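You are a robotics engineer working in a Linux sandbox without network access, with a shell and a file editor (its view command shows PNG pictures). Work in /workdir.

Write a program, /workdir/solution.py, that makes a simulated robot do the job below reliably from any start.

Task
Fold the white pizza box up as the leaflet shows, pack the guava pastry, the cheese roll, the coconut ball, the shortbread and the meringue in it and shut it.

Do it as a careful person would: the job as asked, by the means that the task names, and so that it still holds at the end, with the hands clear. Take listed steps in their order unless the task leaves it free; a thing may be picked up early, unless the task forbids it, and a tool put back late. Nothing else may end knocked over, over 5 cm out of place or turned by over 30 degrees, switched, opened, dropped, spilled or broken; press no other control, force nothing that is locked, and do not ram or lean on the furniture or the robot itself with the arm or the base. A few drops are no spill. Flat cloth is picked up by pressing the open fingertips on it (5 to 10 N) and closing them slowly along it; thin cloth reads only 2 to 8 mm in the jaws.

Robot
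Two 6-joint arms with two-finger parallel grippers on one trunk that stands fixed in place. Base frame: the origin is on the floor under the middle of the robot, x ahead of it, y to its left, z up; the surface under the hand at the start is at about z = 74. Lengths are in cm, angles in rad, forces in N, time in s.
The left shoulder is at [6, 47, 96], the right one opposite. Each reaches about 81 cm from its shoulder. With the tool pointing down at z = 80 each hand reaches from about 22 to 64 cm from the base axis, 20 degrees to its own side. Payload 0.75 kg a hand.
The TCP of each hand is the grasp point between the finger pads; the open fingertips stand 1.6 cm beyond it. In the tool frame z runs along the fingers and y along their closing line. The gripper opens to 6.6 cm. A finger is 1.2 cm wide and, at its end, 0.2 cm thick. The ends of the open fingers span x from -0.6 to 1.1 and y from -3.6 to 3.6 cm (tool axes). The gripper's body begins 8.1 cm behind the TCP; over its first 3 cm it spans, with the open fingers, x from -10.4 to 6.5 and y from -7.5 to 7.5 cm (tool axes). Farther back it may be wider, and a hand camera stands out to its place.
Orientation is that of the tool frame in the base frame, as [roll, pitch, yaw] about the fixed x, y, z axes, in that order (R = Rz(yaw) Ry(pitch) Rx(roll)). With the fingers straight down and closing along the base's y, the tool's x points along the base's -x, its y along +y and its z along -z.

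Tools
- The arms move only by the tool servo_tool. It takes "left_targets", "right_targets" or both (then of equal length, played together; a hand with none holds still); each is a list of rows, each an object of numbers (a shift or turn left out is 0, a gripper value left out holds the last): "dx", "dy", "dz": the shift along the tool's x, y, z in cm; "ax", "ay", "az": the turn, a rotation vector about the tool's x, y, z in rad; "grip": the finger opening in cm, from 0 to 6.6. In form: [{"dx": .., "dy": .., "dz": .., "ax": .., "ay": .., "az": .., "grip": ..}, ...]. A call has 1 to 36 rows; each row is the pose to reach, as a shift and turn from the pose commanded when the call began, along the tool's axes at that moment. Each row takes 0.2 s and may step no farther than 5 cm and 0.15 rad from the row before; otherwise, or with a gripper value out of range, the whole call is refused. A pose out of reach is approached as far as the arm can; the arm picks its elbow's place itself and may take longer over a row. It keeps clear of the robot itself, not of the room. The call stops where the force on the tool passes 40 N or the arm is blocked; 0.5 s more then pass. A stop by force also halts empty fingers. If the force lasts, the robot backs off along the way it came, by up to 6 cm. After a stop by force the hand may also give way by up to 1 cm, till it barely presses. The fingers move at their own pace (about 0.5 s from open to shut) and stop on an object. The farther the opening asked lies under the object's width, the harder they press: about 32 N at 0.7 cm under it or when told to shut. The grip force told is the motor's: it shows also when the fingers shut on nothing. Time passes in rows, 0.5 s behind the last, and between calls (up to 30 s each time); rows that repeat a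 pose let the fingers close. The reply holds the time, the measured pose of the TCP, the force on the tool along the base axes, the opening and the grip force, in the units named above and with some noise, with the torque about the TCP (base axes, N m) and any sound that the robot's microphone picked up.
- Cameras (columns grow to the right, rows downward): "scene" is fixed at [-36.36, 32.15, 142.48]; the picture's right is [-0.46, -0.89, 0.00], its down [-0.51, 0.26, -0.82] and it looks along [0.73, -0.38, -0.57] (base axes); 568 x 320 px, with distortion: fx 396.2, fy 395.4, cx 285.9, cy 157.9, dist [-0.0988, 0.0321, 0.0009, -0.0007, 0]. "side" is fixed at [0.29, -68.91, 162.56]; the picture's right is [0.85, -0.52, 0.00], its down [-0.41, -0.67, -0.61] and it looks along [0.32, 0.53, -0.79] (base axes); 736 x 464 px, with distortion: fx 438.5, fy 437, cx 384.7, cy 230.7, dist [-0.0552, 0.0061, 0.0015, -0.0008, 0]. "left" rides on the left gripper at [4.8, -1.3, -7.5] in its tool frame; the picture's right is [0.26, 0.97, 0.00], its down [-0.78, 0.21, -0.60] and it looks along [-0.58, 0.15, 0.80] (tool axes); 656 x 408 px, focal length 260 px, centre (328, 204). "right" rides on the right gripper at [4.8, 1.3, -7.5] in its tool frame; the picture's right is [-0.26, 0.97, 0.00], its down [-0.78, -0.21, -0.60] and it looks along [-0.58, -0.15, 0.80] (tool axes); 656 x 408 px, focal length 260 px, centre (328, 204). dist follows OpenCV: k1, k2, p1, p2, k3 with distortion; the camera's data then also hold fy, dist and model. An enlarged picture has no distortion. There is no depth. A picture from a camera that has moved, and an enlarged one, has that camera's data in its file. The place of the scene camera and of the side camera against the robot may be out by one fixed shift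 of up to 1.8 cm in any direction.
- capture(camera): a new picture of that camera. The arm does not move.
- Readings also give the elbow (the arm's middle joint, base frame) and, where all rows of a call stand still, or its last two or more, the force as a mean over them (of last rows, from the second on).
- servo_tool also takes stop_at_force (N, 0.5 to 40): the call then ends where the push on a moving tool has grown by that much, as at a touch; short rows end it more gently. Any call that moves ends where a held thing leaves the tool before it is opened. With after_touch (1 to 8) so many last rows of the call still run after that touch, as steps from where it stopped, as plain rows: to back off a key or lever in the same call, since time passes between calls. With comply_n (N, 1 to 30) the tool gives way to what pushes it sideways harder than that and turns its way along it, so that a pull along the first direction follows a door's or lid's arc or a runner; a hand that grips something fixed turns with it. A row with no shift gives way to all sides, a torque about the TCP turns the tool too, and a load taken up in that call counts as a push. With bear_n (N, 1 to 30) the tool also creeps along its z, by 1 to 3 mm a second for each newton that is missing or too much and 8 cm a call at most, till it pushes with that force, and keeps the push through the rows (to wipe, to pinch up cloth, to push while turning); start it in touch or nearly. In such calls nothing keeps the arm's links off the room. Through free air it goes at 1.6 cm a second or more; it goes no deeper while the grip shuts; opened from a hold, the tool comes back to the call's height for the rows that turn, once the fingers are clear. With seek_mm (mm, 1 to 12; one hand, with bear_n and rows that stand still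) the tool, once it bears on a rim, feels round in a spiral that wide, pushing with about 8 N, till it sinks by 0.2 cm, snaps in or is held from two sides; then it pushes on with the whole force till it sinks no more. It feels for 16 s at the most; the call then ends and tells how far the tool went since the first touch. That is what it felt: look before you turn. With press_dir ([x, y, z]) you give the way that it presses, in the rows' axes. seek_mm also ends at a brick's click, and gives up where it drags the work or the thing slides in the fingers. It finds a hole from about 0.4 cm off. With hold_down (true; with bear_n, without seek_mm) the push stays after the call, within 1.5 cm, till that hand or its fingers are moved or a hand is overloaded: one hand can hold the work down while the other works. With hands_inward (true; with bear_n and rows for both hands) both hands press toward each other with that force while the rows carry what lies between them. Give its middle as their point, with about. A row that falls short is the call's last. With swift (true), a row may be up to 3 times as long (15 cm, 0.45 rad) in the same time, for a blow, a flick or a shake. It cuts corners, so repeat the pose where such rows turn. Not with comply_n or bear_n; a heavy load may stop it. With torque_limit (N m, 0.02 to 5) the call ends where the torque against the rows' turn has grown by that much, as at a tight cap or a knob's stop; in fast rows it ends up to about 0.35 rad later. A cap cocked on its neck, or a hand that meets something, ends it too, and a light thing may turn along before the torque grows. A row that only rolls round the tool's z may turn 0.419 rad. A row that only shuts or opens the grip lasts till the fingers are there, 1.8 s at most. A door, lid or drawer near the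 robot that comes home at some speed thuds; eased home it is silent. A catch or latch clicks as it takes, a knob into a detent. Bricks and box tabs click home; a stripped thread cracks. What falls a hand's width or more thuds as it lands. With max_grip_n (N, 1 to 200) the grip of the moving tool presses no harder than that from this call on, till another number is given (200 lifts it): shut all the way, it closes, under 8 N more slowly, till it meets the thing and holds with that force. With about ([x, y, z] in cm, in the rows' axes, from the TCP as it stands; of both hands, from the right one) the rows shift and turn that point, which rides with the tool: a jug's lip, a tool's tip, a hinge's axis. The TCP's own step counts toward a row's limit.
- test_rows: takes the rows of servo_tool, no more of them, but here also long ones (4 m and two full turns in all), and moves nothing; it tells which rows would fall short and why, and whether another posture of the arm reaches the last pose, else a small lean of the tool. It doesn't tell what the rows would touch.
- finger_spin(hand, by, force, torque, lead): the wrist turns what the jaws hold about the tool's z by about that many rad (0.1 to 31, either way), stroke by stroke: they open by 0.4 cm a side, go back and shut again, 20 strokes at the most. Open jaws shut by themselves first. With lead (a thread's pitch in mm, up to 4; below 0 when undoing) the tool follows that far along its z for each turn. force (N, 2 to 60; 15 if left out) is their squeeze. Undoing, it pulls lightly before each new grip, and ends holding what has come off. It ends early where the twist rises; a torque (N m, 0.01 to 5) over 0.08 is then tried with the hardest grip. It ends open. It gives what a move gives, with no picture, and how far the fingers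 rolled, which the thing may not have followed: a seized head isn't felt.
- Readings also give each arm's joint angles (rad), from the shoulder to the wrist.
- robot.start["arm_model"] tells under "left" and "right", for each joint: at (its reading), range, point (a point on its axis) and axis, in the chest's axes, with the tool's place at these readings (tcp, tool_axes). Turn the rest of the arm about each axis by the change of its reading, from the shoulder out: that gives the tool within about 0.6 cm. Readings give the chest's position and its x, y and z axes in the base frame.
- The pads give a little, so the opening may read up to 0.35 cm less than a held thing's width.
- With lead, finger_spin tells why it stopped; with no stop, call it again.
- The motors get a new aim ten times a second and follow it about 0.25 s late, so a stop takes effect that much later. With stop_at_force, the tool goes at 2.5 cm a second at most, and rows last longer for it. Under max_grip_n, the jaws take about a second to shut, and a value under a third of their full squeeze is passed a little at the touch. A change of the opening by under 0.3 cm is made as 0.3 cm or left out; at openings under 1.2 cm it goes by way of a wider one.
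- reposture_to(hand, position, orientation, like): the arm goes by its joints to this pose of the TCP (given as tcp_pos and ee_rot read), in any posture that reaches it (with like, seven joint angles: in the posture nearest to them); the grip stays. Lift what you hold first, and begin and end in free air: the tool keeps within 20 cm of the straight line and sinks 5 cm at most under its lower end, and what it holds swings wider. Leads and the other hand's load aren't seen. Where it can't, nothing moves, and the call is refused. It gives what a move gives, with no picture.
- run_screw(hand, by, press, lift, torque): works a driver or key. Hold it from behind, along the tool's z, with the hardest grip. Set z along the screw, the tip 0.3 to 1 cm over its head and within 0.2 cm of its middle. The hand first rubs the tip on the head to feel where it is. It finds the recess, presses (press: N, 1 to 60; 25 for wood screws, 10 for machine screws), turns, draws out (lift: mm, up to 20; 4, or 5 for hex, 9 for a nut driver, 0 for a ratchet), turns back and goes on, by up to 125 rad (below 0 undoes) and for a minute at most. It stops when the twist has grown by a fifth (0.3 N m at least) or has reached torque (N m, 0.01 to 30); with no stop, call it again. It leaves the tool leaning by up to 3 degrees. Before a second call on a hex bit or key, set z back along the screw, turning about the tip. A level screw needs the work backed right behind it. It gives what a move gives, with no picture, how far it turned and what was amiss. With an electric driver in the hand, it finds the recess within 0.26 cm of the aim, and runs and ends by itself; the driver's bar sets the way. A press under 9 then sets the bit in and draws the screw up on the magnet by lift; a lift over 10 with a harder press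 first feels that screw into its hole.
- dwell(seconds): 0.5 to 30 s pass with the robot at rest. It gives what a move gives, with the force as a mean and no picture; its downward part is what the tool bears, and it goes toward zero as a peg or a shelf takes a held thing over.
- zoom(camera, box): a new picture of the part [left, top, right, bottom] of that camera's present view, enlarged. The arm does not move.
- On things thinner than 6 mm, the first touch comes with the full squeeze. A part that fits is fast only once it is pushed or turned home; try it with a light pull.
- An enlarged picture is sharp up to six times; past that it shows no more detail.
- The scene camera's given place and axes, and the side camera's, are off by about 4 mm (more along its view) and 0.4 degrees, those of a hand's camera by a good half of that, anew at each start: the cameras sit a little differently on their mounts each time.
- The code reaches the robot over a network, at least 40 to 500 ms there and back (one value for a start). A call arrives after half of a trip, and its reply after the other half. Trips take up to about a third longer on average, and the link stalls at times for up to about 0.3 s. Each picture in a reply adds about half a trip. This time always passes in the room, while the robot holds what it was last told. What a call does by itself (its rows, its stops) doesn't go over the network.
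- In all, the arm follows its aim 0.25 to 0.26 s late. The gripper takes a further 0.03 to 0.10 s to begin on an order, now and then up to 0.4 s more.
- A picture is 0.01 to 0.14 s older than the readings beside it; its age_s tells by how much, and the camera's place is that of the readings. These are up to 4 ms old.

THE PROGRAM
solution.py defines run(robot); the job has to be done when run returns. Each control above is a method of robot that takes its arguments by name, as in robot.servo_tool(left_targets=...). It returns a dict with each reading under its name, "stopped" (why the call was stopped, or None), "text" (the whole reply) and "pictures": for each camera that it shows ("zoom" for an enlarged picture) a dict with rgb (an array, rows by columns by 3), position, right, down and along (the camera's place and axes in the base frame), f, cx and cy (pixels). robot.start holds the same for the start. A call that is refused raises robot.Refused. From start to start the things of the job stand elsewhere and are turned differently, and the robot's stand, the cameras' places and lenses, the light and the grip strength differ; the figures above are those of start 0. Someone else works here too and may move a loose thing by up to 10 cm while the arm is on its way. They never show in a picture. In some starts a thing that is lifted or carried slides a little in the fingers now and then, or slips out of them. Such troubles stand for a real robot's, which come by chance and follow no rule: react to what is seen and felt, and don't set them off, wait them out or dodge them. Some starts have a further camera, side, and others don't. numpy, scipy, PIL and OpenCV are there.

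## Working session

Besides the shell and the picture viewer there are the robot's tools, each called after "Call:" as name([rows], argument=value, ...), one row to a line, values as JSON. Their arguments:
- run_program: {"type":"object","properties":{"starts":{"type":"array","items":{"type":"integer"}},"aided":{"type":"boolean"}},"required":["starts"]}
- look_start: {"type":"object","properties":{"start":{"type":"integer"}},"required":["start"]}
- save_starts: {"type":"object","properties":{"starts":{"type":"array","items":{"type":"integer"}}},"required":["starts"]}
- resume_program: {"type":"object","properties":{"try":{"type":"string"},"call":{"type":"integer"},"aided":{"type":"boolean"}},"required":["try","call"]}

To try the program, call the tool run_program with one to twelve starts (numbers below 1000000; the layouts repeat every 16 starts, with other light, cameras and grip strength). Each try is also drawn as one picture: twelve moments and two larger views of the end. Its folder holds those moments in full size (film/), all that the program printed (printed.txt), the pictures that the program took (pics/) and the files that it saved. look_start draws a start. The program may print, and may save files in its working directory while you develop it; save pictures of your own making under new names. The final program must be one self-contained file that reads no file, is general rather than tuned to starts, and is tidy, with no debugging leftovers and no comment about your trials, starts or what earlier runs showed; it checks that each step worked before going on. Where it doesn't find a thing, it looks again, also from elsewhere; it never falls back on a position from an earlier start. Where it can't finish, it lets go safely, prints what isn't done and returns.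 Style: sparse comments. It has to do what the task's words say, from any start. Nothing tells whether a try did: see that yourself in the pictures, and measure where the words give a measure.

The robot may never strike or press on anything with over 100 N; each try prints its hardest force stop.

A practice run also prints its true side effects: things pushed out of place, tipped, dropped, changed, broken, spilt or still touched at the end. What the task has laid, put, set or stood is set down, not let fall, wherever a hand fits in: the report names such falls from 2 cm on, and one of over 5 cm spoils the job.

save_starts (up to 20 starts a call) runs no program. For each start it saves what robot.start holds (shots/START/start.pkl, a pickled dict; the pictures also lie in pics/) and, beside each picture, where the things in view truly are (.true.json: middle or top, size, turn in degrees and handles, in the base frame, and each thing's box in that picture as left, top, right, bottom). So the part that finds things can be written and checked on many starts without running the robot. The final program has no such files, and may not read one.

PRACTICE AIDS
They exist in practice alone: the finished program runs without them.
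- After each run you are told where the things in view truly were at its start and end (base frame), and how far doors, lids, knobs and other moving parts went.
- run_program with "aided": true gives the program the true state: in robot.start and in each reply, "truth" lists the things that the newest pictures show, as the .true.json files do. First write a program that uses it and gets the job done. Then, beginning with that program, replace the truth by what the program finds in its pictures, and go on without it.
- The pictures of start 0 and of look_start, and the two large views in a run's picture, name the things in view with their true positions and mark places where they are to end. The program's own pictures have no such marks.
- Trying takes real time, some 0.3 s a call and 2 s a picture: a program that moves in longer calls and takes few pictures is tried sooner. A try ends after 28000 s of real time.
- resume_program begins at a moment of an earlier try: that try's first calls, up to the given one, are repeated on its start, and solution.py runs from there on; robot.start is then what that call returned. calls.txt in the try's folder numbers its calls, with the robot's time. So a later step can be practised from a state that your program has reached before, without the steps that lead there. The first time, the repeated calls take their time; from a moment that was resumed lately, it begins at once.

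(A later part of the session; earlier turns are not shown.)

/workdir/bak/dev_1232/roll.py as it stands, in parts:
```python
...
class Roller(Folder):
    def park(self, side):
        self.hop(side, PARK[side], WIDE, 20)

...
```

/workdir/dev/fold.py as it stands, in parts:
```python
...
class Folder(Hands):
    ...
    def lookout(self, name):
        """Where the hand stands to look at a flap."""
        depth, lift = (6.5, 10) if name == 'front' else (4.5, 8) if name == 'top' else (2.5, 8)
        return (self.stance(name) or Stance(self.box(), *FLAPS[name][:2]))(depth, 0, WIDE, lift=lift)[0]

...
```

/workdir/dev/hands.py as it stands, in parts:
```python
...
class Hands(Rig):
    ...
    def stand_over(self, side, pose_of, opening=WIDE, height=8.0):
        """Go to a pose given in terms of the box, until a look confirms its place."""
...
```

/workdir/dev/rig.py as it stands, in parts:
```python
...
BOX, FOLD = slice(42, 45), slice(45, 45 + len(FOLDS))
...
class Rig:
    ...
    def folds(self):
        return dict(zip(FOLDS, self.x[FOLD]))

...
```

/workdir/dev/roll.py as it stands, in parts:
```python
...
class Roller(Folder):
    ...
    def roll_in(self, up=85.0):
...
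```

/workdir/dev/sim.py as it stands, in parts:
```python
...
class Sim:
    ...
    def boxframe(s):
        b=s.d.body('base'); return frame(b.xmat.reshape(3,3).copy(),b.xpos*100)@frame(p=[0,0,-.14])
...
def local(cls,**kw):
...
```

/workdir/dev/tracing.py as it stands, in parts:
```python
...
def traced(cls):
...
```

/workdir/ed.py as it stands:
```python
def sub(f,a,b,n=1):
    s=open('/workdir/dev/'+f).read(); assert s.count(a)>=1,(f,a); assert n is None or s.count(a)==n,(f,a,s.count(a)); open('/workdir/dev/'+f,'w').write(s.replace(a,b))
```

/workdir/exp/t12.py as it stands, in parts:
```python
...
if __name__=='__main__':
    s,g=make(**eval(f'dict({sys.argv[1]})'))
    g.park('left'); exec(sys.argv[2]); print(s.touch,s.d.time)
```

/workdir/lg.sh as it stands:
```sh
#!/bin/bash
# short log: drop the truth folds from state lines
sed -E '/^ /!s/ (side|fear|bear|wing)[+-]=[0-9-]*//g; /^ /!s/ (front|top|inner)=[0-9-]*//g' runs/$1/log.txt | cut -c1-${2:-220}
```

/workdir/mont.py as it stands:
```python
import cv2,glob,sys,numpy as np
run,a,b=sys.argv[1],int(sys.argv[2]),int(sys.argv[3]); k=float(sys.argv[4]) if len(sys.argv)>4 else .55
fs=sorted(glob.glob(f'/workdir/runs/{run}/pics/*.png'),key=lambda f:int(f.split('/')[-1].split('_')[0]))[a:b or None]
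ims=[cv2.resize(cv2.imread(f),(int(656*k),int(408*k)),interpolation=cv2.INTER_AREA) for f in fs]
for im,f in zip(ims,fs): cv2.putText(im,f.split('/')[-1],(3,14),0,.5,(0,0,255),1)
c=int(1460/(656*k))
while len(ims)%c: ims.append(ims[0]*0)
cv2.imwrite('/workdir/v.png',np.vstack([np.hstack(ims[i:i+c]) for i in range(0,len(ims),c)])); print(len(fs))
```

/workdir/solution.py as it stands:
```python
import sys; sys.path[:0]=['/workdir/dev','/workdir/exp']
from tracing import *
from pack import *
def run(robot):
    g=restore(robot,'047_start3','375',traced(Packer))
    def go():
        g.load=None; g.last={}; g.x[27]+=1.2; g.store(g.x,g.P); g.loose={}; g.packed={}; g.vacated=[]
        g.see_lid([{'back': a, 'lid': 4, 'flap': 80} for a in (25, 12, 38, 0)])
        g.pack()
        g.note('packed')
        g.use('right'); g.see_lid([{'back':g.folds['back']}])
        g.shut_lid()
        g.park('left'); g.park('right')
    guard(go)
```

View /workdir/runs/050_start3/film.png

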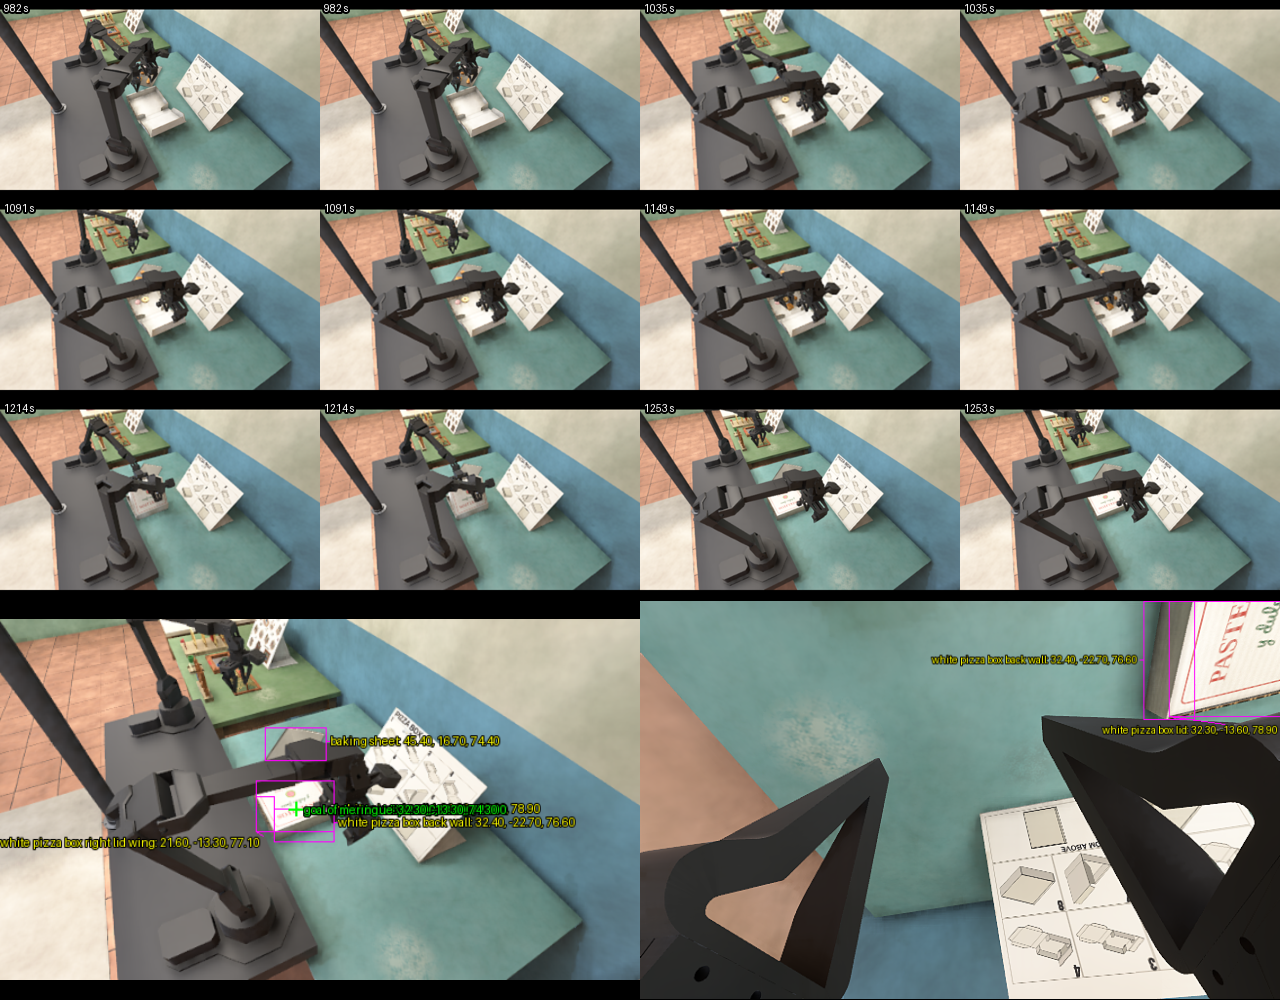

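```bash
cd /workdir; mkdir -p bak/dev_1322 && cp dev/*.py bak/dev_1322/
./lg.sh 038_start3 200 | head -60; sed -n '/raised  /,$p' runs/037_start3/log.txt | cut -c1-210 | head -40; cat runs/038_start3/solution.py
```

```text
begin 10:23:53
regrasp   #252 t621 r (4.0 9.8 0.2) (4.0 3.6 0.2) e(-0.0 0.1 -0.1) F(-3 -0 20) w6.24/1 box(33.9 -19.8 -7.0 0.0 0.0)
poke 140  #253 t623 l (-5.6 6.5 1.8) (-5.6 6.5 1.8) e(-0.1 0.5 -0.8) F(-4 4 5) w0.00/25 box(33.9 -19.8 -7.0 0.0 0.0)
closing   #254 t625 r (4.4 9.6 0.6) (4.3 6.4 0.6) e(0.0 0.0 0.0) F(1 2 -0) w3.21/3 box(34.0 -19.8 -9.0 0.1 0.0) stopped in row 7 (right hand): the held thing left the tool; the commanded pose is now t
left off  #255 t627 l (-8.4 9.3 10.6) (-8.4 9.3 10.6) e(-0.3 -0.1 0.1) F(4 -12 -3) w0.00/26 box(34.1 -19.9 -8.0 0.1 0.0)
sq 5      #256 t629 r (4.0 9.7 0.8) (4.0 7.1 0.6) e(0.0 0.1 0.1) F(5 5 -1) w2.57/30 box(34.6 -20.1 -3.0 0.2 1.0)
sq 8      #257 t630 r (4.1 9.8 1.1) (4.1 7.3 0.7) e(0.1 -0.1 0.2) F(3 3 2) w2.57/29 box(34.7 -20.0 -3.0 0.3 1.0)
sq 2      #258 t632 r (4.1 9.9 0.9) (4.1 8.2 0.8) e(0.1 0.4 0.3) F(0 -1 3) w1.76/13 box(35.2 -20.1 0.0 0.3 1.0)
sq 5      #259 t634 r (3.8 9.7 0.5) (3.8 8.8 0.4) e(-0.2 0.2 -0.1) F(3 4 -4) w0.92/10 box(35.0 -20.4 1.0 0.1 0.0)
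squeezed  #260 t636 r (3.9 9.8 0.7) (3.9 9.0 0.7) e(-0.1 0.1 0.1) F(-3 -5 1) w0.84/33 box(35.2 -20.2 1.0 0.2 1.0)
eased     #261 t638 r (4.1 10.1 1.1) (4.1 8.8 1.0) e(0.1 0.1 0.3) F(-5 -5 3) w1.35/0 box(35.2 -20.2 1.0 0.1 0.0) heard: click, click
free      #262 t640 r (3.8 12.7 10.0) (3.8 6.2 10.0) e(-0.2 -0.0 -0.3) F(1 1 -3) w6.59/0 box(35.2 -20.2 1.0 0.1 0.0)
end 10:24:55 62 cpu 1
raised    #242 t593 r (4.1 10.2 0.7) (4.1 6.9 0.2) e(0.1 -0.2 -0.1) F(2 5 20) w3.27/0 box(34.8 -20.3 2.0 0.0 0.0) fear+=94 front=88 top=59 side+=82 fear-=110 side-=66 bear+=65
tilted    #243 t597 r (4.0 10.4 4.0) (4.1 6.9 0.3) e(0.1 -0.2 -0.2) F(1 2 20) w5.13/0 box(34.9 -20.4 2.0 0.0 0.0) fear+=99 front=91 top=59 side+=83 fear-=112 side-=73 bear+=65
near      #244 t600 l (-5.6 11.5 12.4) (-5.6 11.5 12.4) e(-0.1 0.1 -0.0) F(2 -2 4) w0.00/25 box(34.9 -20.4 2.0 0.0 0.0) fear+=99 front=91 top=59 side+=83 fear-=112 side-=73 bear+=65
poke 85   #245 t603 l (-5.3 5.8 6.2) (-5.3 5.8 6.2) e(0.2 0.3 0.4) F(-5 16 11) w0.00/25 box(34.9 -20.4 2.0 0.0 0.0) fear+=100 front=91 top=60 inner=17 fear-=116 side+=83 side-=78 bear-=62 bear+=65
dither 98 #246 t605 l (-5.2 5.3 5.9) (-5.2 5.3 5.9) e(0.3 -0.1 0.2) F(4 -10 1) w0.00/25 box(34.9 -20.4 2.0 0.0 0.0) fear+=100 front=91 inner=19 top=66 fear-=110 side-=84 side+=85 bear-=62 bear+=65
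dither 102 #247 t607 l (-5.1 5.3 5.6) (-5.1 5.3 5.6) e(0.4 -0.1 0.1) F(3 -8 0) w0.00/25 box(34.9 -20.5 2.0 0.0 0.0) fear+=100 inner=18 front=91 top=72 fear-=106 side-=86 side+=86 bear-=62 bear+=65
dither 106 #248 t609 l (-5.5 5.3 4.9) (-5.5 5.3 4.9) e(0.0 -0.1 -0.4) F(5 -12 -1) w0.00/25 box(34.9 -20.5 2.0 0.0 0.0) fear+=100 inner=15 front=91 top=86 fear-=101 side-=90 side+=90 bear-=62 bear+=65
dither 110 #249 t612 l (-5.8 5.2 4.5) (-5.8 5.2 4.5) e(-0.3 -0.1 -0.6) F(3 -12 -4) w0.00/25 box(34.9 -20.5 2.0 0.0 0.0) fear+=96 inner=13 front=91 top=93 fear-=96 side-=92 side+=92 bear-=62 bear+=65
dither 112 #250 t614 l (-5.8 5.2 4.4) (-5.8 5.2 4.4) e(-0.3 -0.1 -0.6) F(4 -12 -2) w0.00/25 box(34.9 -20.5 2.0 0.0 0.0) fear+=96 inner=13 front=91 top=95 fear-=96 side-=92 side+=92 bear-=62 bear+=65
poke 120  #251 t615 l (-5.7 5.6 3.4) (-5.7 5.6 3.4) e(-0.2 0.0 -0.3) F(-4 6 6) w0.00/25 box(34.9 -20.5 2.0 0.0 0.0) fear+=94 inner=27 fear-=94 front=91 top=99 side-=92 side+=92 bear-=62 bear+=65
regrasp   #252 t620 r (4.2 10.1 1.0) (4.2 4.7 0.9) e(0.2 0.4 0.2) F(-5 -3 2) w5.35/2 box(34.2 -19.7 -3.0 0.0 0.0) fear+=90 inner=23 front=88 top=98 fear-=90 side-=92 side+=92 bear-=62 bear+=65
poke 140  #253 t622 l (-5.4 6.8 1.5) (-5.4 6.8 1.5) e(0.1 0.8 -1.1) F(-5 8 5) w0.00/25 box(34.0 -19.7 -5.0 0.0 0.0) fear+=90 inner=48 fear-=90 front=88 top=98 side-=92 side+=92 bear-=62 bear+=65
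closing   #254 t624 r (4.5 9.1 0.7) (4.5 5.9 0.8) e(0.0 0.0 0.0) F(2 2 1) w3.27/0 box(33.3 -20.0 -12.0 0.0 0.0) fear+=90 inner=57 front=89 fear-=90 top=98 side-=91 side+=92 bear-=62 stopped in row 5 (right hand
left off  #255 t626 l (-8.4 9.2 10.8) (-8.4 9.2 10.8) e(-0.3 -0.2 0.2) F(4 -11 -2) w0.00/25 box(33.4 -20.1 -12.0 0.0 0.0) fear+=90 inner=58 front=89 top=98 fear-=90 side+=92 side-=91 bear+=65 bear-=62
close 2.4 #256 t628 r (4.2 9.9 1.2) (4.1 7.3 1.2) e(0.2 0.1 0.3) F(-4 -6 2) w2.62/12 box(34.1 -19.7 -5.0 0.3 1.0) fear+=90 inner=61 front=89 top=97 fear-=90 side+=92 side-=91 bear+=65 bear-=62
close 1.8 #257 t629 r (4.0 10.1 1.0) (4.0 7.6 0.9) e(-0.0 0.1 0.1) F(4 5 0) w2.51/30 box(34.2 -19.7 -3.0 0.1 1.0) fear+=90 inner=62 front=89 top=97 fear-=90 side+=91 side-=91 bear+=65
close 1.4 #258 t630 r (4.0 10.3 1.1) (4.0 7.8 1.0) e(-0.0 0.1 0.1) F(5 4 0) w2.48/29 box(34.3 -19.6 -2.0 0.2 1.0) fear+=90 inner=64 front=89 top=96 fear-=90 side+=91 side-=91 bear+=65
close 1.1 #259 t631 r (4.1 10.3 1.2) (4.1 7.9 1.0) e(0.1 -0.0 0.1) F(4 2 0) w2.48/29 box(34.4 -19.5 -3.0 0.2 1.0) fear+=90 inner=65 front=89 top=95 fear-=90 side+=91 side-=91 bear+=65
close 0.9 #260 t632 r (4.1 10.5 1.2) (4.1 8.0 1.0) e(0.1 0.0 0.2) F(5 5 1) w2.46/28 box(34.4 -19.4 -2.0 0.2 1.0) fear+=90 inner=66 front=89 top=94 fear-=90 side+=90 side-=90 bear+=65
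squeezed  #261 t634 r (4.1 10.5 1.2) (4.1 8.1 1.0) e(0.1 0.1 0.2) F(4 5 1) w2.43/27 box(34.4 -19.4 -2.0 0.2 1.0) fear+=90 inner=68 front=89 top=92 fear-=90 side+=89 side-=89 bear+=65
free      #262 t637 r (3.9 12.8 10.0) (3.8 6.2 10.0) e(-0.1 0.1 -0.3) F(1 -0 -5) w6.56/0 box(34.8 -18.9 -1.0 0.1 0.0) inner=36 top=72 fear-=86 fear+=86 front=64 side-=86 side+=86 bear-=62 bear+=65
   NO r #265 n72 s0.39 u3 at(34.6 -22.0 -1.7) off(-0.2 -3.1 -0.7) front=60!64 top=52!72 inner=10!36 side+=81!86 side-=64!86 fear-=78!86
   NO r #265 n77 s0.28 u5 at(34.6 -22.4 -1.9) off(-0.2 -3.5 -0.9) front=61!64 top=52!72 inner=10!36 side+=81!86 side-=64!86 fear-=78!86
   NO r #265 n78 s0.28 u1 at(34.5 -22.5 -2.1) off(-0.3 -3.6 -1.1) front=60!64 top=52!72 inner=10!36 side+=81!86 side-=64!86 fear-=78!86
   ok r #267 n267 s0.97 u5 at(34.9 -19.9 -2.2) off(0.1 -1.0 -1.2) front=62 top=53!72 inner=63!36 side+=84 bear+=66 side-=64!86 fear-=78!86
   NO r #269 n86 s0.69 u0 at(34.9 -19.8 -2.1) off(0.1 -0.9 -1.1) top=52!72 inner=63!36 side-=64!86 fear-=78!86
   NO r #269 n88 s0.69 u0 at(34.9 -19.8 -2.1) off(0.1 -0.9 -1.1) top=52!72 inner=63!36 side-=64!86 fear-=78!86
   ok r #269 n113 s0.98 u2 at(34.9 -19.7 -2.1) off(0.1 -0.8 -1.1) top=70 inner=39 side-=64!86 fear-=78!86
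end 09:56:01 1276 cpu 54
import sys; sys.path[:0]=['/workdir/dev','/workdir/exp']
from tracing import *
from roll import *
import pry4
def run(robot):
    if robot.start['clock']<1:
        return guard(pry4.Test(Counted(robot)).go)
    g=restore(robot,'037_start3','251',traced(Roller))
    def go():
        B=g.box(); S=Stance(B,(GRASP,9.65),(0,1)); left,right=g.arms['left'],g.arms['right']
        g.expect('top',60,3); g.expect('inner',0,3); d=2.6
        def hold(depth,tilt,front=85,**more): return S(depth,tilt,min(WIDE,span([('front',front),('top',70)],depth,tilt)-0.1),**more)
        g.move('right',[hold(d,47,lift=0.4)]+[hold(*p,83,lift=0.5) for p in((3.7,42),(4.7,32),(5.6,18),(6.0,6),(6.1,0))]+[hold(6.1,0,down=15)],1.5,0.09); g.note('regrasp')
        g.move('left',[g.poke(B,f,force=5) for f in(130,138)],0.6); g.note('poke 140','left')
        g.move('right',[hold(k,0,89,lift=0.35) for k in(6.1,5.3,4.5,3.8,3.3)],0.6,max_grip_n=200); g.note('closing')
        T=left.pose(left.aim); g.move('left',[(T@frame(p=[0,0,-by]),0) for by in(1,9)]); g.note('left off','left')
        for k in range(14):
            w=right.opening
            if w<1.05: break
            t=(5,8,2)[k%3]
            g.move('right',[S(w-0.3,t,w,lift=0.2,grip=max(0,w-1.0))]*3,0.6); g.note(f'sq {t}')
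        g.move('right',[S(0.75,5,right.opening,lift=0.3,grip=0)]*5); g.note('squeezed')
        g.move('right',[S(1.0,3,right.opening+.5,lift=0.4)]*3); g.note('eased')
        g.move('right',[S(1.2,0,2,lift=0.8),S(2,0,3.5,lift=1),S(3.5,0,6.6,lift=1),S(3.5,0,6.6,lift=10)],2); g.note('free')
        g.park('left')
        g.hop('right',B@frame(upright(-90,25,-90),(0,-2,10)),WIDE,11); g.picture('right')
    guard(go)
```

```bash
cd /workdir; cat exp/roll4.py; ls -lt exp/*.py | head -30 | awk '{print $8,$9}' | tr '\n' ' '; cat exp/t9.py | head -30; grep -n "top\b\|inner" runs/037_start5/log.txt | cut -c1-200 | head -30
```

```text
import sys; sys.path[:0]=['/workdir/dev']
from fold import *
class Roller(Folder):
    def roll_pose(self,B,front,top,inner,ell,down,slack=0.0,lift=0.0,inward=0.0,X=0.0,tmax=50):
        F=panel_frames({'front':front,'top':top,'inner':inner})
        tip=apply(F['inner'],[X,15.14+ell,-THICK/2])+lift*UP
        t=np.interp(front+top+inner,[135,180,250],[tmax,15,0])
        R=rv([-np.radians(t),0,0]); a=R@[0,1,0]; b=R@UP
        pts=np.vstack([apply(F['front'],[[X,y,-.14] for y in np.linspace(9.65,14.45,40)]),apply(F['top'],[[X,14.45,-.14],[X,15.14,-.14]])])-tip
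        bb=pts@b; aa=(pts@a-FLARE*np.maximum(bb,0))[bb>min(-.1,bb.max()-.01)]
        w=min(WIDE,aa.max()+slack); force=B[:3,:3]@(-down*UP-[0,inward,0])
        return B@frame(R@DOWN,tip+a*(w/2+.1)),w,np.r_[force,np.cross(B[:3,:3]@(-a*w/2),force)]
    def roll(self,ell=3.6,after=lambda:None):
        B=self.box(); f0,t0,i0=(self.folds[n] for n in('front','top','inner'))
        P=lambda f,t,i,down,**k:self.roll_pose(B,f,t,i,ell,down,**k)
        first=P(f0,t0,i0,0,slack=1.5,lift=0)
        out=frame(p=B[:3,:3]@[0,1.2,.6])@first[0]
        self.hop('right',out,first[1],12)
        self.note('near')
        keys=[(f0,t0,i0,0,1.5),(55,76,2,2,1),(70,80,4,3,.2),(85,82,6,4,0),(91,84,8,5,0),(91,88,14,6,0),(91,90,30,8,0),(91,90,55,8,0),(90,90,75,6,0),(90,90,90,2,-.3)]
        for p,q in zip(keys,keys[1:]):
            ok=self.move('right',[P(*v[:4],slack=v[4]) for v in np.linspace(p,q,4)[1:]],1,.1,max_grip_n=200)
            self.note(' '.join(f'{v:.0f}' for v in q[:3])); after()
            if not ok: break
if __name__=='__main__':
    import sim
    from tracing import *
    for muc in map(float,sys.argv[1:]):
        s,g=sim.local(traced(Roller),box=(44,-36,2),rest={'side+':66,'side-':69,'fear+':65,'fear-':68,'bear+':62,'bear-':62,'front':45,'top':65},peaks={'side+':139,'side-':139,'top':150,'front':90},muc=muc)
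        s.step(300); g.see(); g.roll(); T=s.d.time
    s.film(np.linspace(T-14,T,12),centre=(0,10,5),scale=15,size=300,cols=4)
12:43 exp/pack1.py 12:35 exp/spot2.py 12:35 exp/spot1.py 12:34 exp/col.py 12:00 exp/t13.py 12:00 exp/t12.py 11:41 exp/leanmap.py 11:33 exp/pry8.py 11:13 exp/pry6.py 11:13 exp/leanmap2.py 11:05 exp/pry7.py 10:34 exp/pry5.py 10:05 exp/pry4.py 10:03 exp/t11.py 09:31 exp/relook.py 09:23 exp/pry3.py 09:13 exp/t10.py 09:11 exp/t9.py 09:09 exp/t8.py 08:57 exp/hold.py 08:54 exp/crush.py 08:53 exp/roll4.py 08:52 exp/ideal.py 08:45 exp/t7.py 08:24 exp/roll3.py 08:22 exp/t6.py 08:11 exp/t4.py 08:11 exp/pry2.py 08:10 exp/t5.py 07:53 exp/t3.py import sys; sys.path[:0]=['/workdir/dev']
import dbg,sim,time
from tracing import *
from roll import *
from multiprocessing import Pool
class Stop(Exception): pass
def job(a):
    mu,up,side=a
    s,g=sim.local(Roller,muc=mu,box=(35,-21,0),rest={'side+':side,'side-':side,'fear+':70,'fear-':70,'bear+':62,'bear-':62,'front':46,'top':70},peaks={'top':150})
    g.stand_over('right',lambda:Stance(g.box(),(GRASP,9.65),(0,1))(2.2,0,WIDE,lift=9)[0],height=11); T0=s.d.time
    out=[]
    def note(tag,side='right'):
        f=s.folds()
        if tag in('poke 85','poke 120','squeezed') or 'dither' in tag: out.append(f'{f["front"]:.0f}/{f["top"]+f["inner"]:.0f}/s{f["side+"]:.0f}/e{f["fear+"]:.0f}')
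    g.note=note
    g.roll_in(up)
    return f'{a} '+' '.join(out)
if __name__=='__main__':
    print(__import__('os').cpu_count())
    for r in Pool(2).map(job,[(mu,up,side) for mu in(.45,.6) for side in(70,82) for up in(80,86)]): print(r)
49:   ok r #61 n98 s0.86 u1 at(29.8 -30.2 8.1) off(0.6 -0.7 -0.9) top=-10!-0 inner=14!-0 side+=85 fear+=-8!-26 bear+=-5!-26
50:   ok r #63 n140 s1.00 u1 at(29.7 -30.2 8.2) off(0.5 -0.7 -0.8) top=-11!-0 inner=14!-0 fear+=-8!-26 bear+=-5!-26
52:   ok r #67 n146 s0.99 u0 at(41.4 -29.1 -0.4) off(0.5 -0.9 -1.4) top=-12!-0 inner=13!-0 fear+=-8!-26 bear+=-5!-26
53:   ok r #69 n145 s0.96 u0 at(41.4 -29.0 -0.2) off(0.5 -0.8 -1.2) top=-11!-0 inner=13!-0 fear+=-8 bear+=-5
60:   ok r #78 n144 s0.95 u0 at(41.3 -29.1 -0.5) off(0.6 -0.9 -0.5) top=-11!-0 inner=14!-0 fear+=-8 bear+=-5 side-=10
66:   ok r #85 n117 s0.95 u2 at(41.8 -29.0 -0.4) off(0.4 -0.9 -1.4) top=-11!-0 inner=13!-0 fear+=-8 bear+=-5 side-=32
69:   ok r #89 n146 s0.87 u0 at(42.3 -28.8 0.2) off(0.6 -0.9 -0.8) top=-11!-0 inner=13!-0 fear+=-8 bear+=-5 side-=68
72:   ok r #93 n135 s0.92 u1 at(43.1 -28.7 -0.4) off(0.5 -0.8 -0.4) top=-11!-0 inner=13!-0 fear+=-8 bear+=-5 side-=77 fear-=-5 bear-=-5
73:   ok r #95 n57 s0.73 u0 at(43.2 -28.8 -0.5) off(0.6 -0.9 -0.5) top=-11!-0 inner=13!-0 fear+=-6!-26 bear+=-5!-26 fear-=-5 bear-=-5
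75:   ok r #98 n161 s0.94 u5 at(43.7 -29.4 2.5) off(0.5 -0.9 -1.5) top=-11!-0 inner=12!-0 side+=70 fear+=65 bear+=-13 fear-=-5 bear-=-5
76:   ok r #100 n99 s0.99 u0 at(43.7 -29.3 2.5) off(0.5 -0.8 -1.5) top=-10 inner=12 fear-=-5 bear-=-5
78:   ok r #103 n101 s1.00 u2 at(44.0 -29.2 1.7) off(0.5 -0.9 -1.3) top=-10 inner=12 side+=67 bear+=65 fear-=-5 bear-=-5
79:   ok r #105 n140 s0.97 u3 at(44.0 -29.1 1.7) off(0.5 -0.8 -1.3) top=-10 inner=12 side-=76 fear-=-5 bear-=-5
81:   ok r #108 n271 s0.90 u2 at(43.6 -28.6 1.9) off(0.4 -0.9 -1.1) top=-10 inner=12 side-=73 fear-=-5 bear-=64
82:   ok r #110 n122 s0.84 u0 at(43.7 -28.7 1.6) off(0.5 -1.0 -1.4) top=-9!-0 inner=10!-0 fear+=65 fear-=-5
84:   ok r #113 n328 s0.82 u1 at(43.5 -28.7 1.7) off(0.5 -0.9 -1.3) top=-8!-0 inner=10!-0 side-=72 fear-=63!66
85:   ok r #115 n136 s1.00 u0 at(43.5 -28.7 1.6) off(0.5 -0.9 -1.4) top=-7!-0 inner=9!-0 fear-=63!66
88:tilt      #119 t311 r (-0.1 19.4 1.6) (-0.1 13.7 0.2) e(-0.1 -0.0 -0.1) F(2 8 17) w5.83/12 box(43.0 -27.8 3.0 0.1 0.0) inner=10 top=10 fear+=64 fear-=66 side+=67 side-=72 bear+=67
92:   ok r #124 n138 s1.00 u4 at(43.5 -28.8 1.2) off(0.6 -1.0 -0.8) top=0 inner=2!-1
95:tilt      #128 t334 r (-0.2 19.2 1.5) (-0.1 14.2 0.3) e(-0.1 0.0 -0.1) F(4 9 14) w5.21/8 box(42.9 -28.0 3.0 0.1 0.0) inner=8 top=11 fear+=64 fear-=66 side+=67 side-=72 bear+=67
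96:tilt      #129 t336 r (-0.3 18.5 2.7) (-0.2 14.2 0.3) e(-0.2 0.1 -0.1) F(3 8 15) w4.92/4 box(42.9 -28.3 3.0 0.0 0.0) inner=18 top=17 fear+=64 fear-=66 side+=67 side-=72 bear+=67
97:tilt      #130 t338 r (-0.3 17.4 3.9) (-0.1 14.2 0.3) e(-0.2 0.1 0.0) F(0 3 26) w4.79/4 box(42.9 -28.3 3.0 0.0 0.0) inner=38 top=17 fear+=64 fear-=66 side+=67 side-=72 bear+=67
98:up        #131 t343 r (-0.0 20.7 7.2) (-0.0 14.4 7.3) e(-0.0 0.0 -0.0) F(1 1 -3) w6.38/0 box(42.9 -28.3 3.0 0.1 0.0) inner=14 top=3 fear+=64 fear-=66 side+=67 side-=72 bear+=67
99:   ok r #133 n135 s0.99 u1 at(43.5 -29.3 1.8) off(0.6 -1.0 -1.2) top=16!3 inner=1!14 bear+=67
100:press     #134 t348 r (-0.2 19.5 0.1) (-0.2 13.1 0.2) e(-0.2 -0.3 -0.1) F(0 6 30) w6.37/0 box(42.9 -28.3 3.0 0.0 0.0) inner=14 top=3 fear-=66 fear+=64 side+=67 side-=72
101:close     #135 t350 r (-0.2 19.4 0.1) (-0.1 13.2 0.2) e(-0.1 -0.1 -0.1) F(1 8 31) w6.21/4 box(42.9 -28.3 3.0 0.0 0.0) inner=14 top=3 fear-=66 fear+=64 side+=67 side-=72
102:tilt      #136 t352 r (-0.3 18.3 2.5) (-0.2 13.4 0.3) e(-0.2 0.1 -0.1) F(4 9 14) w5.42/6 box(43.0 -28.4 3.0 0.1 0.0) inner=37 top=15 fear-=66 fear+=64 side-=72 side+=67 bear+=67
103:tilt      #137 t356 r (-0.3 16.7 3.7) (-0.2 13.6 0.3) e(-0.2 0.3 -0.1) F(4 8 23) w4.62/5 box(43.0 -28.5 3.0 0.1 0.0) inner=69 top=12 fear-=66 fear+=64 side+=67 side-=72 bear+=67
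104:up        #138 t360 r (-0.1 19.9 7.3) (-0.1 13.4 7.3) e(-0.1 -0.0 -0.0) F(1 -1 -5) w6.42/0 box(42.7 -28.7 2.0 0.1 0.0) inner=32 top=5 fear+=64 fear-=66 side+=67 side-=72 bear+=67
105:   ok r #140 n129 s0.88 u1 at(43.3 -29.7 0.9) off(0.6 -1.0 -1.1) top=33!5 inner=2!32 bear+=67 bear-=63
```

```bash
cd /workdir; cat > exp/t14.py <<'E'
import sys; sys.path[:0]=['/workdir/dev']
import dbg,sim,time
from tracing import *
from roll import *
from multiprocessing import Pool
def make(mu=.45,side=(80,68),top=70,inner=0,front=40,err=(0,0,0),cls=Roller,box=(35,-21,0),strength={'inner':1.1},muf=.62,**kw):
    s,g=sim.local(cls,muc=mu,mu=muf,box=box,rest={'side+':side[0],'side-':side[1],'fear+':68,'fear-':68,'bear+':62,'bear-':62,'front':front,'top':top,'inner':inner},
        peaks={'side+':147,'side-':147,**({'top':150} if top>60 else {}),**({'inner':150} if inner>60 else {})},strength=strength,**kw)
    see=g.see
    def look(*a,**k): see(); g.x[BOX]+=np.array(err)*[1,1,np.pi/180]; return True
    g.see=g.glance=look; g.shot=lambda side:None; g.search=lambda *a:True; g.best_fit=lambda *a:True; g.learn_left=lambda:g.park('left')
    g.park('left'); g.stand_over('right',lambda:g.lookout('front'),height=11); s.T0=s.d.time
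    return s,g
def job(a):
    s,g=make(**a); out=[]
    def note(tag,side='right'):
        f=s.folds(); b=s.boxframe()
        if not any(k in tag for k in('near','tilted','dither','left off')): out.append(f'{tag[:4]}:{f["front"]:.0f}/{f["top"]:.0f}/{f["inner"]:.0f}'+(f'/e{max(f["fear+"],f["fear-"]):.0f}' if max(f["fear+"],f["fear-"])>104 else ''))
        s.turn=max(getattr(s,'turn',0),abs(np.degrees(np.arctan2(b[1,0],b[0,0]))))
    g.note=note
    try: g.roll_in()
    except Exception as e: out.append(repr(e))
    return f'{list(a.values())} turn {s.turn:.0f} {s.touch or ""} '+' '.join(out)
if __name__=='__main__':
    if len(sys.argv)>2:
        s,g=make(cls=traced(Roller),**eval(f'dict({sys.argv[1]})')); exec(sys.argv[2])
    else:
        for r in Pool(2).imap(job,eval(sys.argv[1])): print(r,flush=True)
E
python3 exp/t14.py "mu=.5" "g.roll_in(); s.film(np.linspace(s.T0+6,s.d.time-9,20),centre=(0,8,5),scale=17,size=290,cols=5)" | sed -E 's/ bear.=[0-9]*//g' | cut -c1-200
```

```text
raised    #4 t9 r (3.9 10.6 0.8) (3.9 7.6 0.3) e(-0.1 0.2 0.0) F(11 17 14) w3.04/0 box(35.0 -21.1 -0.0 0.0 0.0) front=82 top=63 side+=64 side-=67 fear+=103 fear-=101
tilted    #5 t12 r (3.9 10.8 4.1) (3.9 7.4 0.4) e(-0.1 0.0 -0.0) F(3 7 25) w5.00/0 box(34.9 -21.3 0.0 0.0 0.0) front=84 top=64 side+=67 side-=69 fear+=106 fear-=104
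near      #6 t16 l (-5.6 11.4 12.3) (-5.6 11.4 12.3) e(-0.1 0.0 -0.2) F(3 -4 6) w-0.00/0 box(34.9 -21.3 0.0 0.0 0.0) front=84 top=64 side+=67 side-=69 fear+=106 fear-=104
poke 85   #7 t19 l (-5.7 5.2 6.4) (-5.7 5.2 6.4) e(-0.2 -0.2 0.5) F(-6 21 6) w-0.00/0 box(34.9 -21.3 0.0 0.0 0.0) front=90 top=75 side+=75 side-=77 fear+=124 fear-=122
dither 98 #8 t21 l (-5.6 5.2 6.2) (-5.6 5.2 6.2) e(-0.1 -0.2 0.5) F(5 -17 1) w-0.00/0 box(34.9 -21.3 0.0 0.0 0.0) front=86 top=80 inner=3 side+=77 side-=79 fear+=124 fear-=121
dither 102 #9 t22 l (-5.5 5.2 6.0) (-5.5 5.2 6.0) e(-0.0 -0.2 0.5) F(5 -18 1) w-0.00/0 box(34.9 -21.3 0.1 0.0 0.0) front=86 top=82 inner=4 side+=79 side-=81 fear+=126 fear-=122
dither 106 #10 t24 l (-5.5 5.1 5.9) (-5.5 5.1 5.9) e(-0.0 -0.2 0.6) F(6 -18 1) w-0.01/0 box(34.9 -21.3 0.1 0.0 0.0) front=86 top=84 inner=4 side+=81 side-=82 fear+=127 fear-=123
dither 110 #11 t26 l (-5.5 5.1 5.7) (-5.5 5.1 5.7) e(-0.0 -0.2 0.6) F(6 -19 1) w-0.01/0 box(34.9 -21.3 0.1 0.0 0.0) front=86 top=86 inner=4 side+=83 side-=84 fear+=129 fear-=124
dither 112 #12 t27 l (-5.5 5.1 5.7) (-5.5 5.1 5.7) e(-0.0 -0.3 0.6) F(7 -20 0) w-0.01/0 box(34.9 -21.3 0.1 0.0 0.0) front=86 top=87 inner=4 side+=84 side-=85 fear+=129 fear-=124
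poke 120  #13 t29 l (-5.5 4.8 5.2) (-5.5 4.8 5.2) e(-0.0 -0.7 1.6) F(-8 23 11) w-0.02/0 box(34.9 -21.3 0.0 0.0 0.0) front=88 top=89 inner=5 side+=90 side-=90 fear+=135 fear-=129
dither 108 #14 t30 l (-5.6 5.1 5.6) (-5.5 5.1 5.6) e(-0.1 -0.2 0.4) F(7 -21 -1) w-0.01/0 box(34.9 -21.3 0.0 0.0 0.0) front=86 top=88 inner=3 side+=86 side-=87 fear+=114 fear-=107
dither 111 #15 t32 l (-5.6 5.2 5.4) (-5.6 5.2 5.4) e(-0.1 -0.2 0.3) F(7 -21 -1) w-0.00/0 box(34.9 -21.3 0.0 0.0 0.0) front=86 top=91 inner=4 side+=88 side-=88 fear+=99 fear-=94
dither 114 #16 t34 l (-5.6 5.2 5.3) (-5.6 5.2 5.3) e(-0.1 -0.2 0.3) F(7 -21 -1) w-0.00/0 box(34.9 -21.3 0.0 0.0 0.0) front=86 top=93 inner=4 side+=89 side-=89 fear+=89 fear-=89
dither 114 #17 t36 l (-5.6 5.2 5.3) (-5.6 5.2 5.3) e(-0.1 -0.2 0.3) F(7 -21 -1) w-0.01/0 box(34.9 -21.3 0.0 0.0 0.0) front=86 top=92 inner=4 side+=89 side-=89 fear+=89 fear-=89
poke 120  #18 t37 l (-5.6 5.3 4.1) (-5.6 5.3 4.1) e(-0.1 -0.2 0.4) F(-8 22 8) w-0.01/0 box(34.9 -21.3 0.0 0.0 0.0) front=87 top=98 inner=16 side+=90 side-=90 fear+=89 fear-=89
regrasp   #19 t42 r (3.8 9.5 0.2) (3.7 3.4 0.3) e(-0.3 -0.2 -0.0) F(-1 -2 23) w6.18/1 box(34.9 -21.3 0.0 0.0 0.0) front=87 top=99 inner=16 side+=90 side-=90 fear+=89 fear-=89
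poke 140  #20 t43 l (-5.6 5.9 2.9) (-5.6 5.9 2.9) e(-0.1 -0.2 0.3) F(-9 21 7) w-0.01/0 box(34.9 -21.3 0.0 0.0 0.0) front=88 top=99 inner=36 side+=90 side-=90 fear+=89 fear-=89
closing   #21 t45 r (4.0 9.8 0.6) (4.0 6.3 0.6) e(0.0 -0.0 -0.1) F(-9 -10 2) w3.49/6 box(35.0 -21.1 -0.1 0.6 3.0) front=88 top=99 inner=48 back=-4 lid=-2 side+=90 side-=90 fear+=89 fear-=89
left off  #22 t47 l (-8.1 9.4 10.6) (-8.1 9.4 10.6) e(-0.0 0.0 0.0) F(5 -15 -2) w0.00/0 box(34.9 -21.0 -0.1 0.6 3.0) front=88 top=99 inner=48 back=-3 side+=90 side-=90 fear+=89 fear-=89
squeeze   #23 t48 r (4.0 9.6 0.9) (4.0 7.0 0.7) e(0.0 0.1 0.2) F(9 10 -3) w2.67/8 box(35.0 -21.2 0.1 0.3 1.0) front=89 top=99 inner=61 side+=90 side-=90 fear+=89 fear-=89
squeeze   #24 t49 r (4.1 9.6 1.2) (4.1 7.5 0.9) e(0.1 -0.0 0.4) F(7 7 2) w2.08/19 box(35.0 -21.2 -0.2 0.4 2.0) front=91 top=79 inner=88 back=2 side+=88 side-=88 fear+=90 fear-=90
squeeze   #25 t51 r (4.0 9.5 0.5) (4.0 8.2 0.5) e(-0.0 -0.0 -0.0) F(-10 -11 3) w1.30/10 box(35.0 -21.3 0.2 0.0 0.0) front=89 top=74 inner=102 side+=88 side-=88 fear+=89 fear-=89
squeeze   #26 t52 r (4.0 9.8 0.7) (4.0 8.9 0.7) e(0.0 0.0 0.2) F(9 10 -2) w0.87/26 box(35.0 -21.1 0.2 0.2 1.0) front=89 top=81 inner=100 side+=88 side-=88 fear+=89 fear-=89
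squeezed  #27 t53 r (4.0 9.8 0.8) (4.0 8.9 0.7) e(0.0 0.0 0.1) F(4 4 -4) w0.87/32 box(35.0 -21.0 0.2 0.2 1.0) front=89 top=85 inner=96 side+=88 side-=88 fear+=89 fear-=89
eased     #28 t55 r (4.0 10.0 0.8) (4.0 8.7 0.7) e(-0.0 0.0 0.0) F(-10 -11 3) w1.37/0 box(35.0 -21.0 0.3 0.0 0.0) front=89 top=92 inner=87 side+=89 side-=89 fear+=89 fear-=89
free      #29 t57 r (4.0 12.8 10.5) (4.0 6.2 10.5) e(0.0 0.1 0.2) F(-3 -3 -6) w6.60/0 box(35.0 -21.0 0.3 0.0 0.0) front=89 top=93 inner=86 side+=89 side-=89 fear+=89 fear-=89
```

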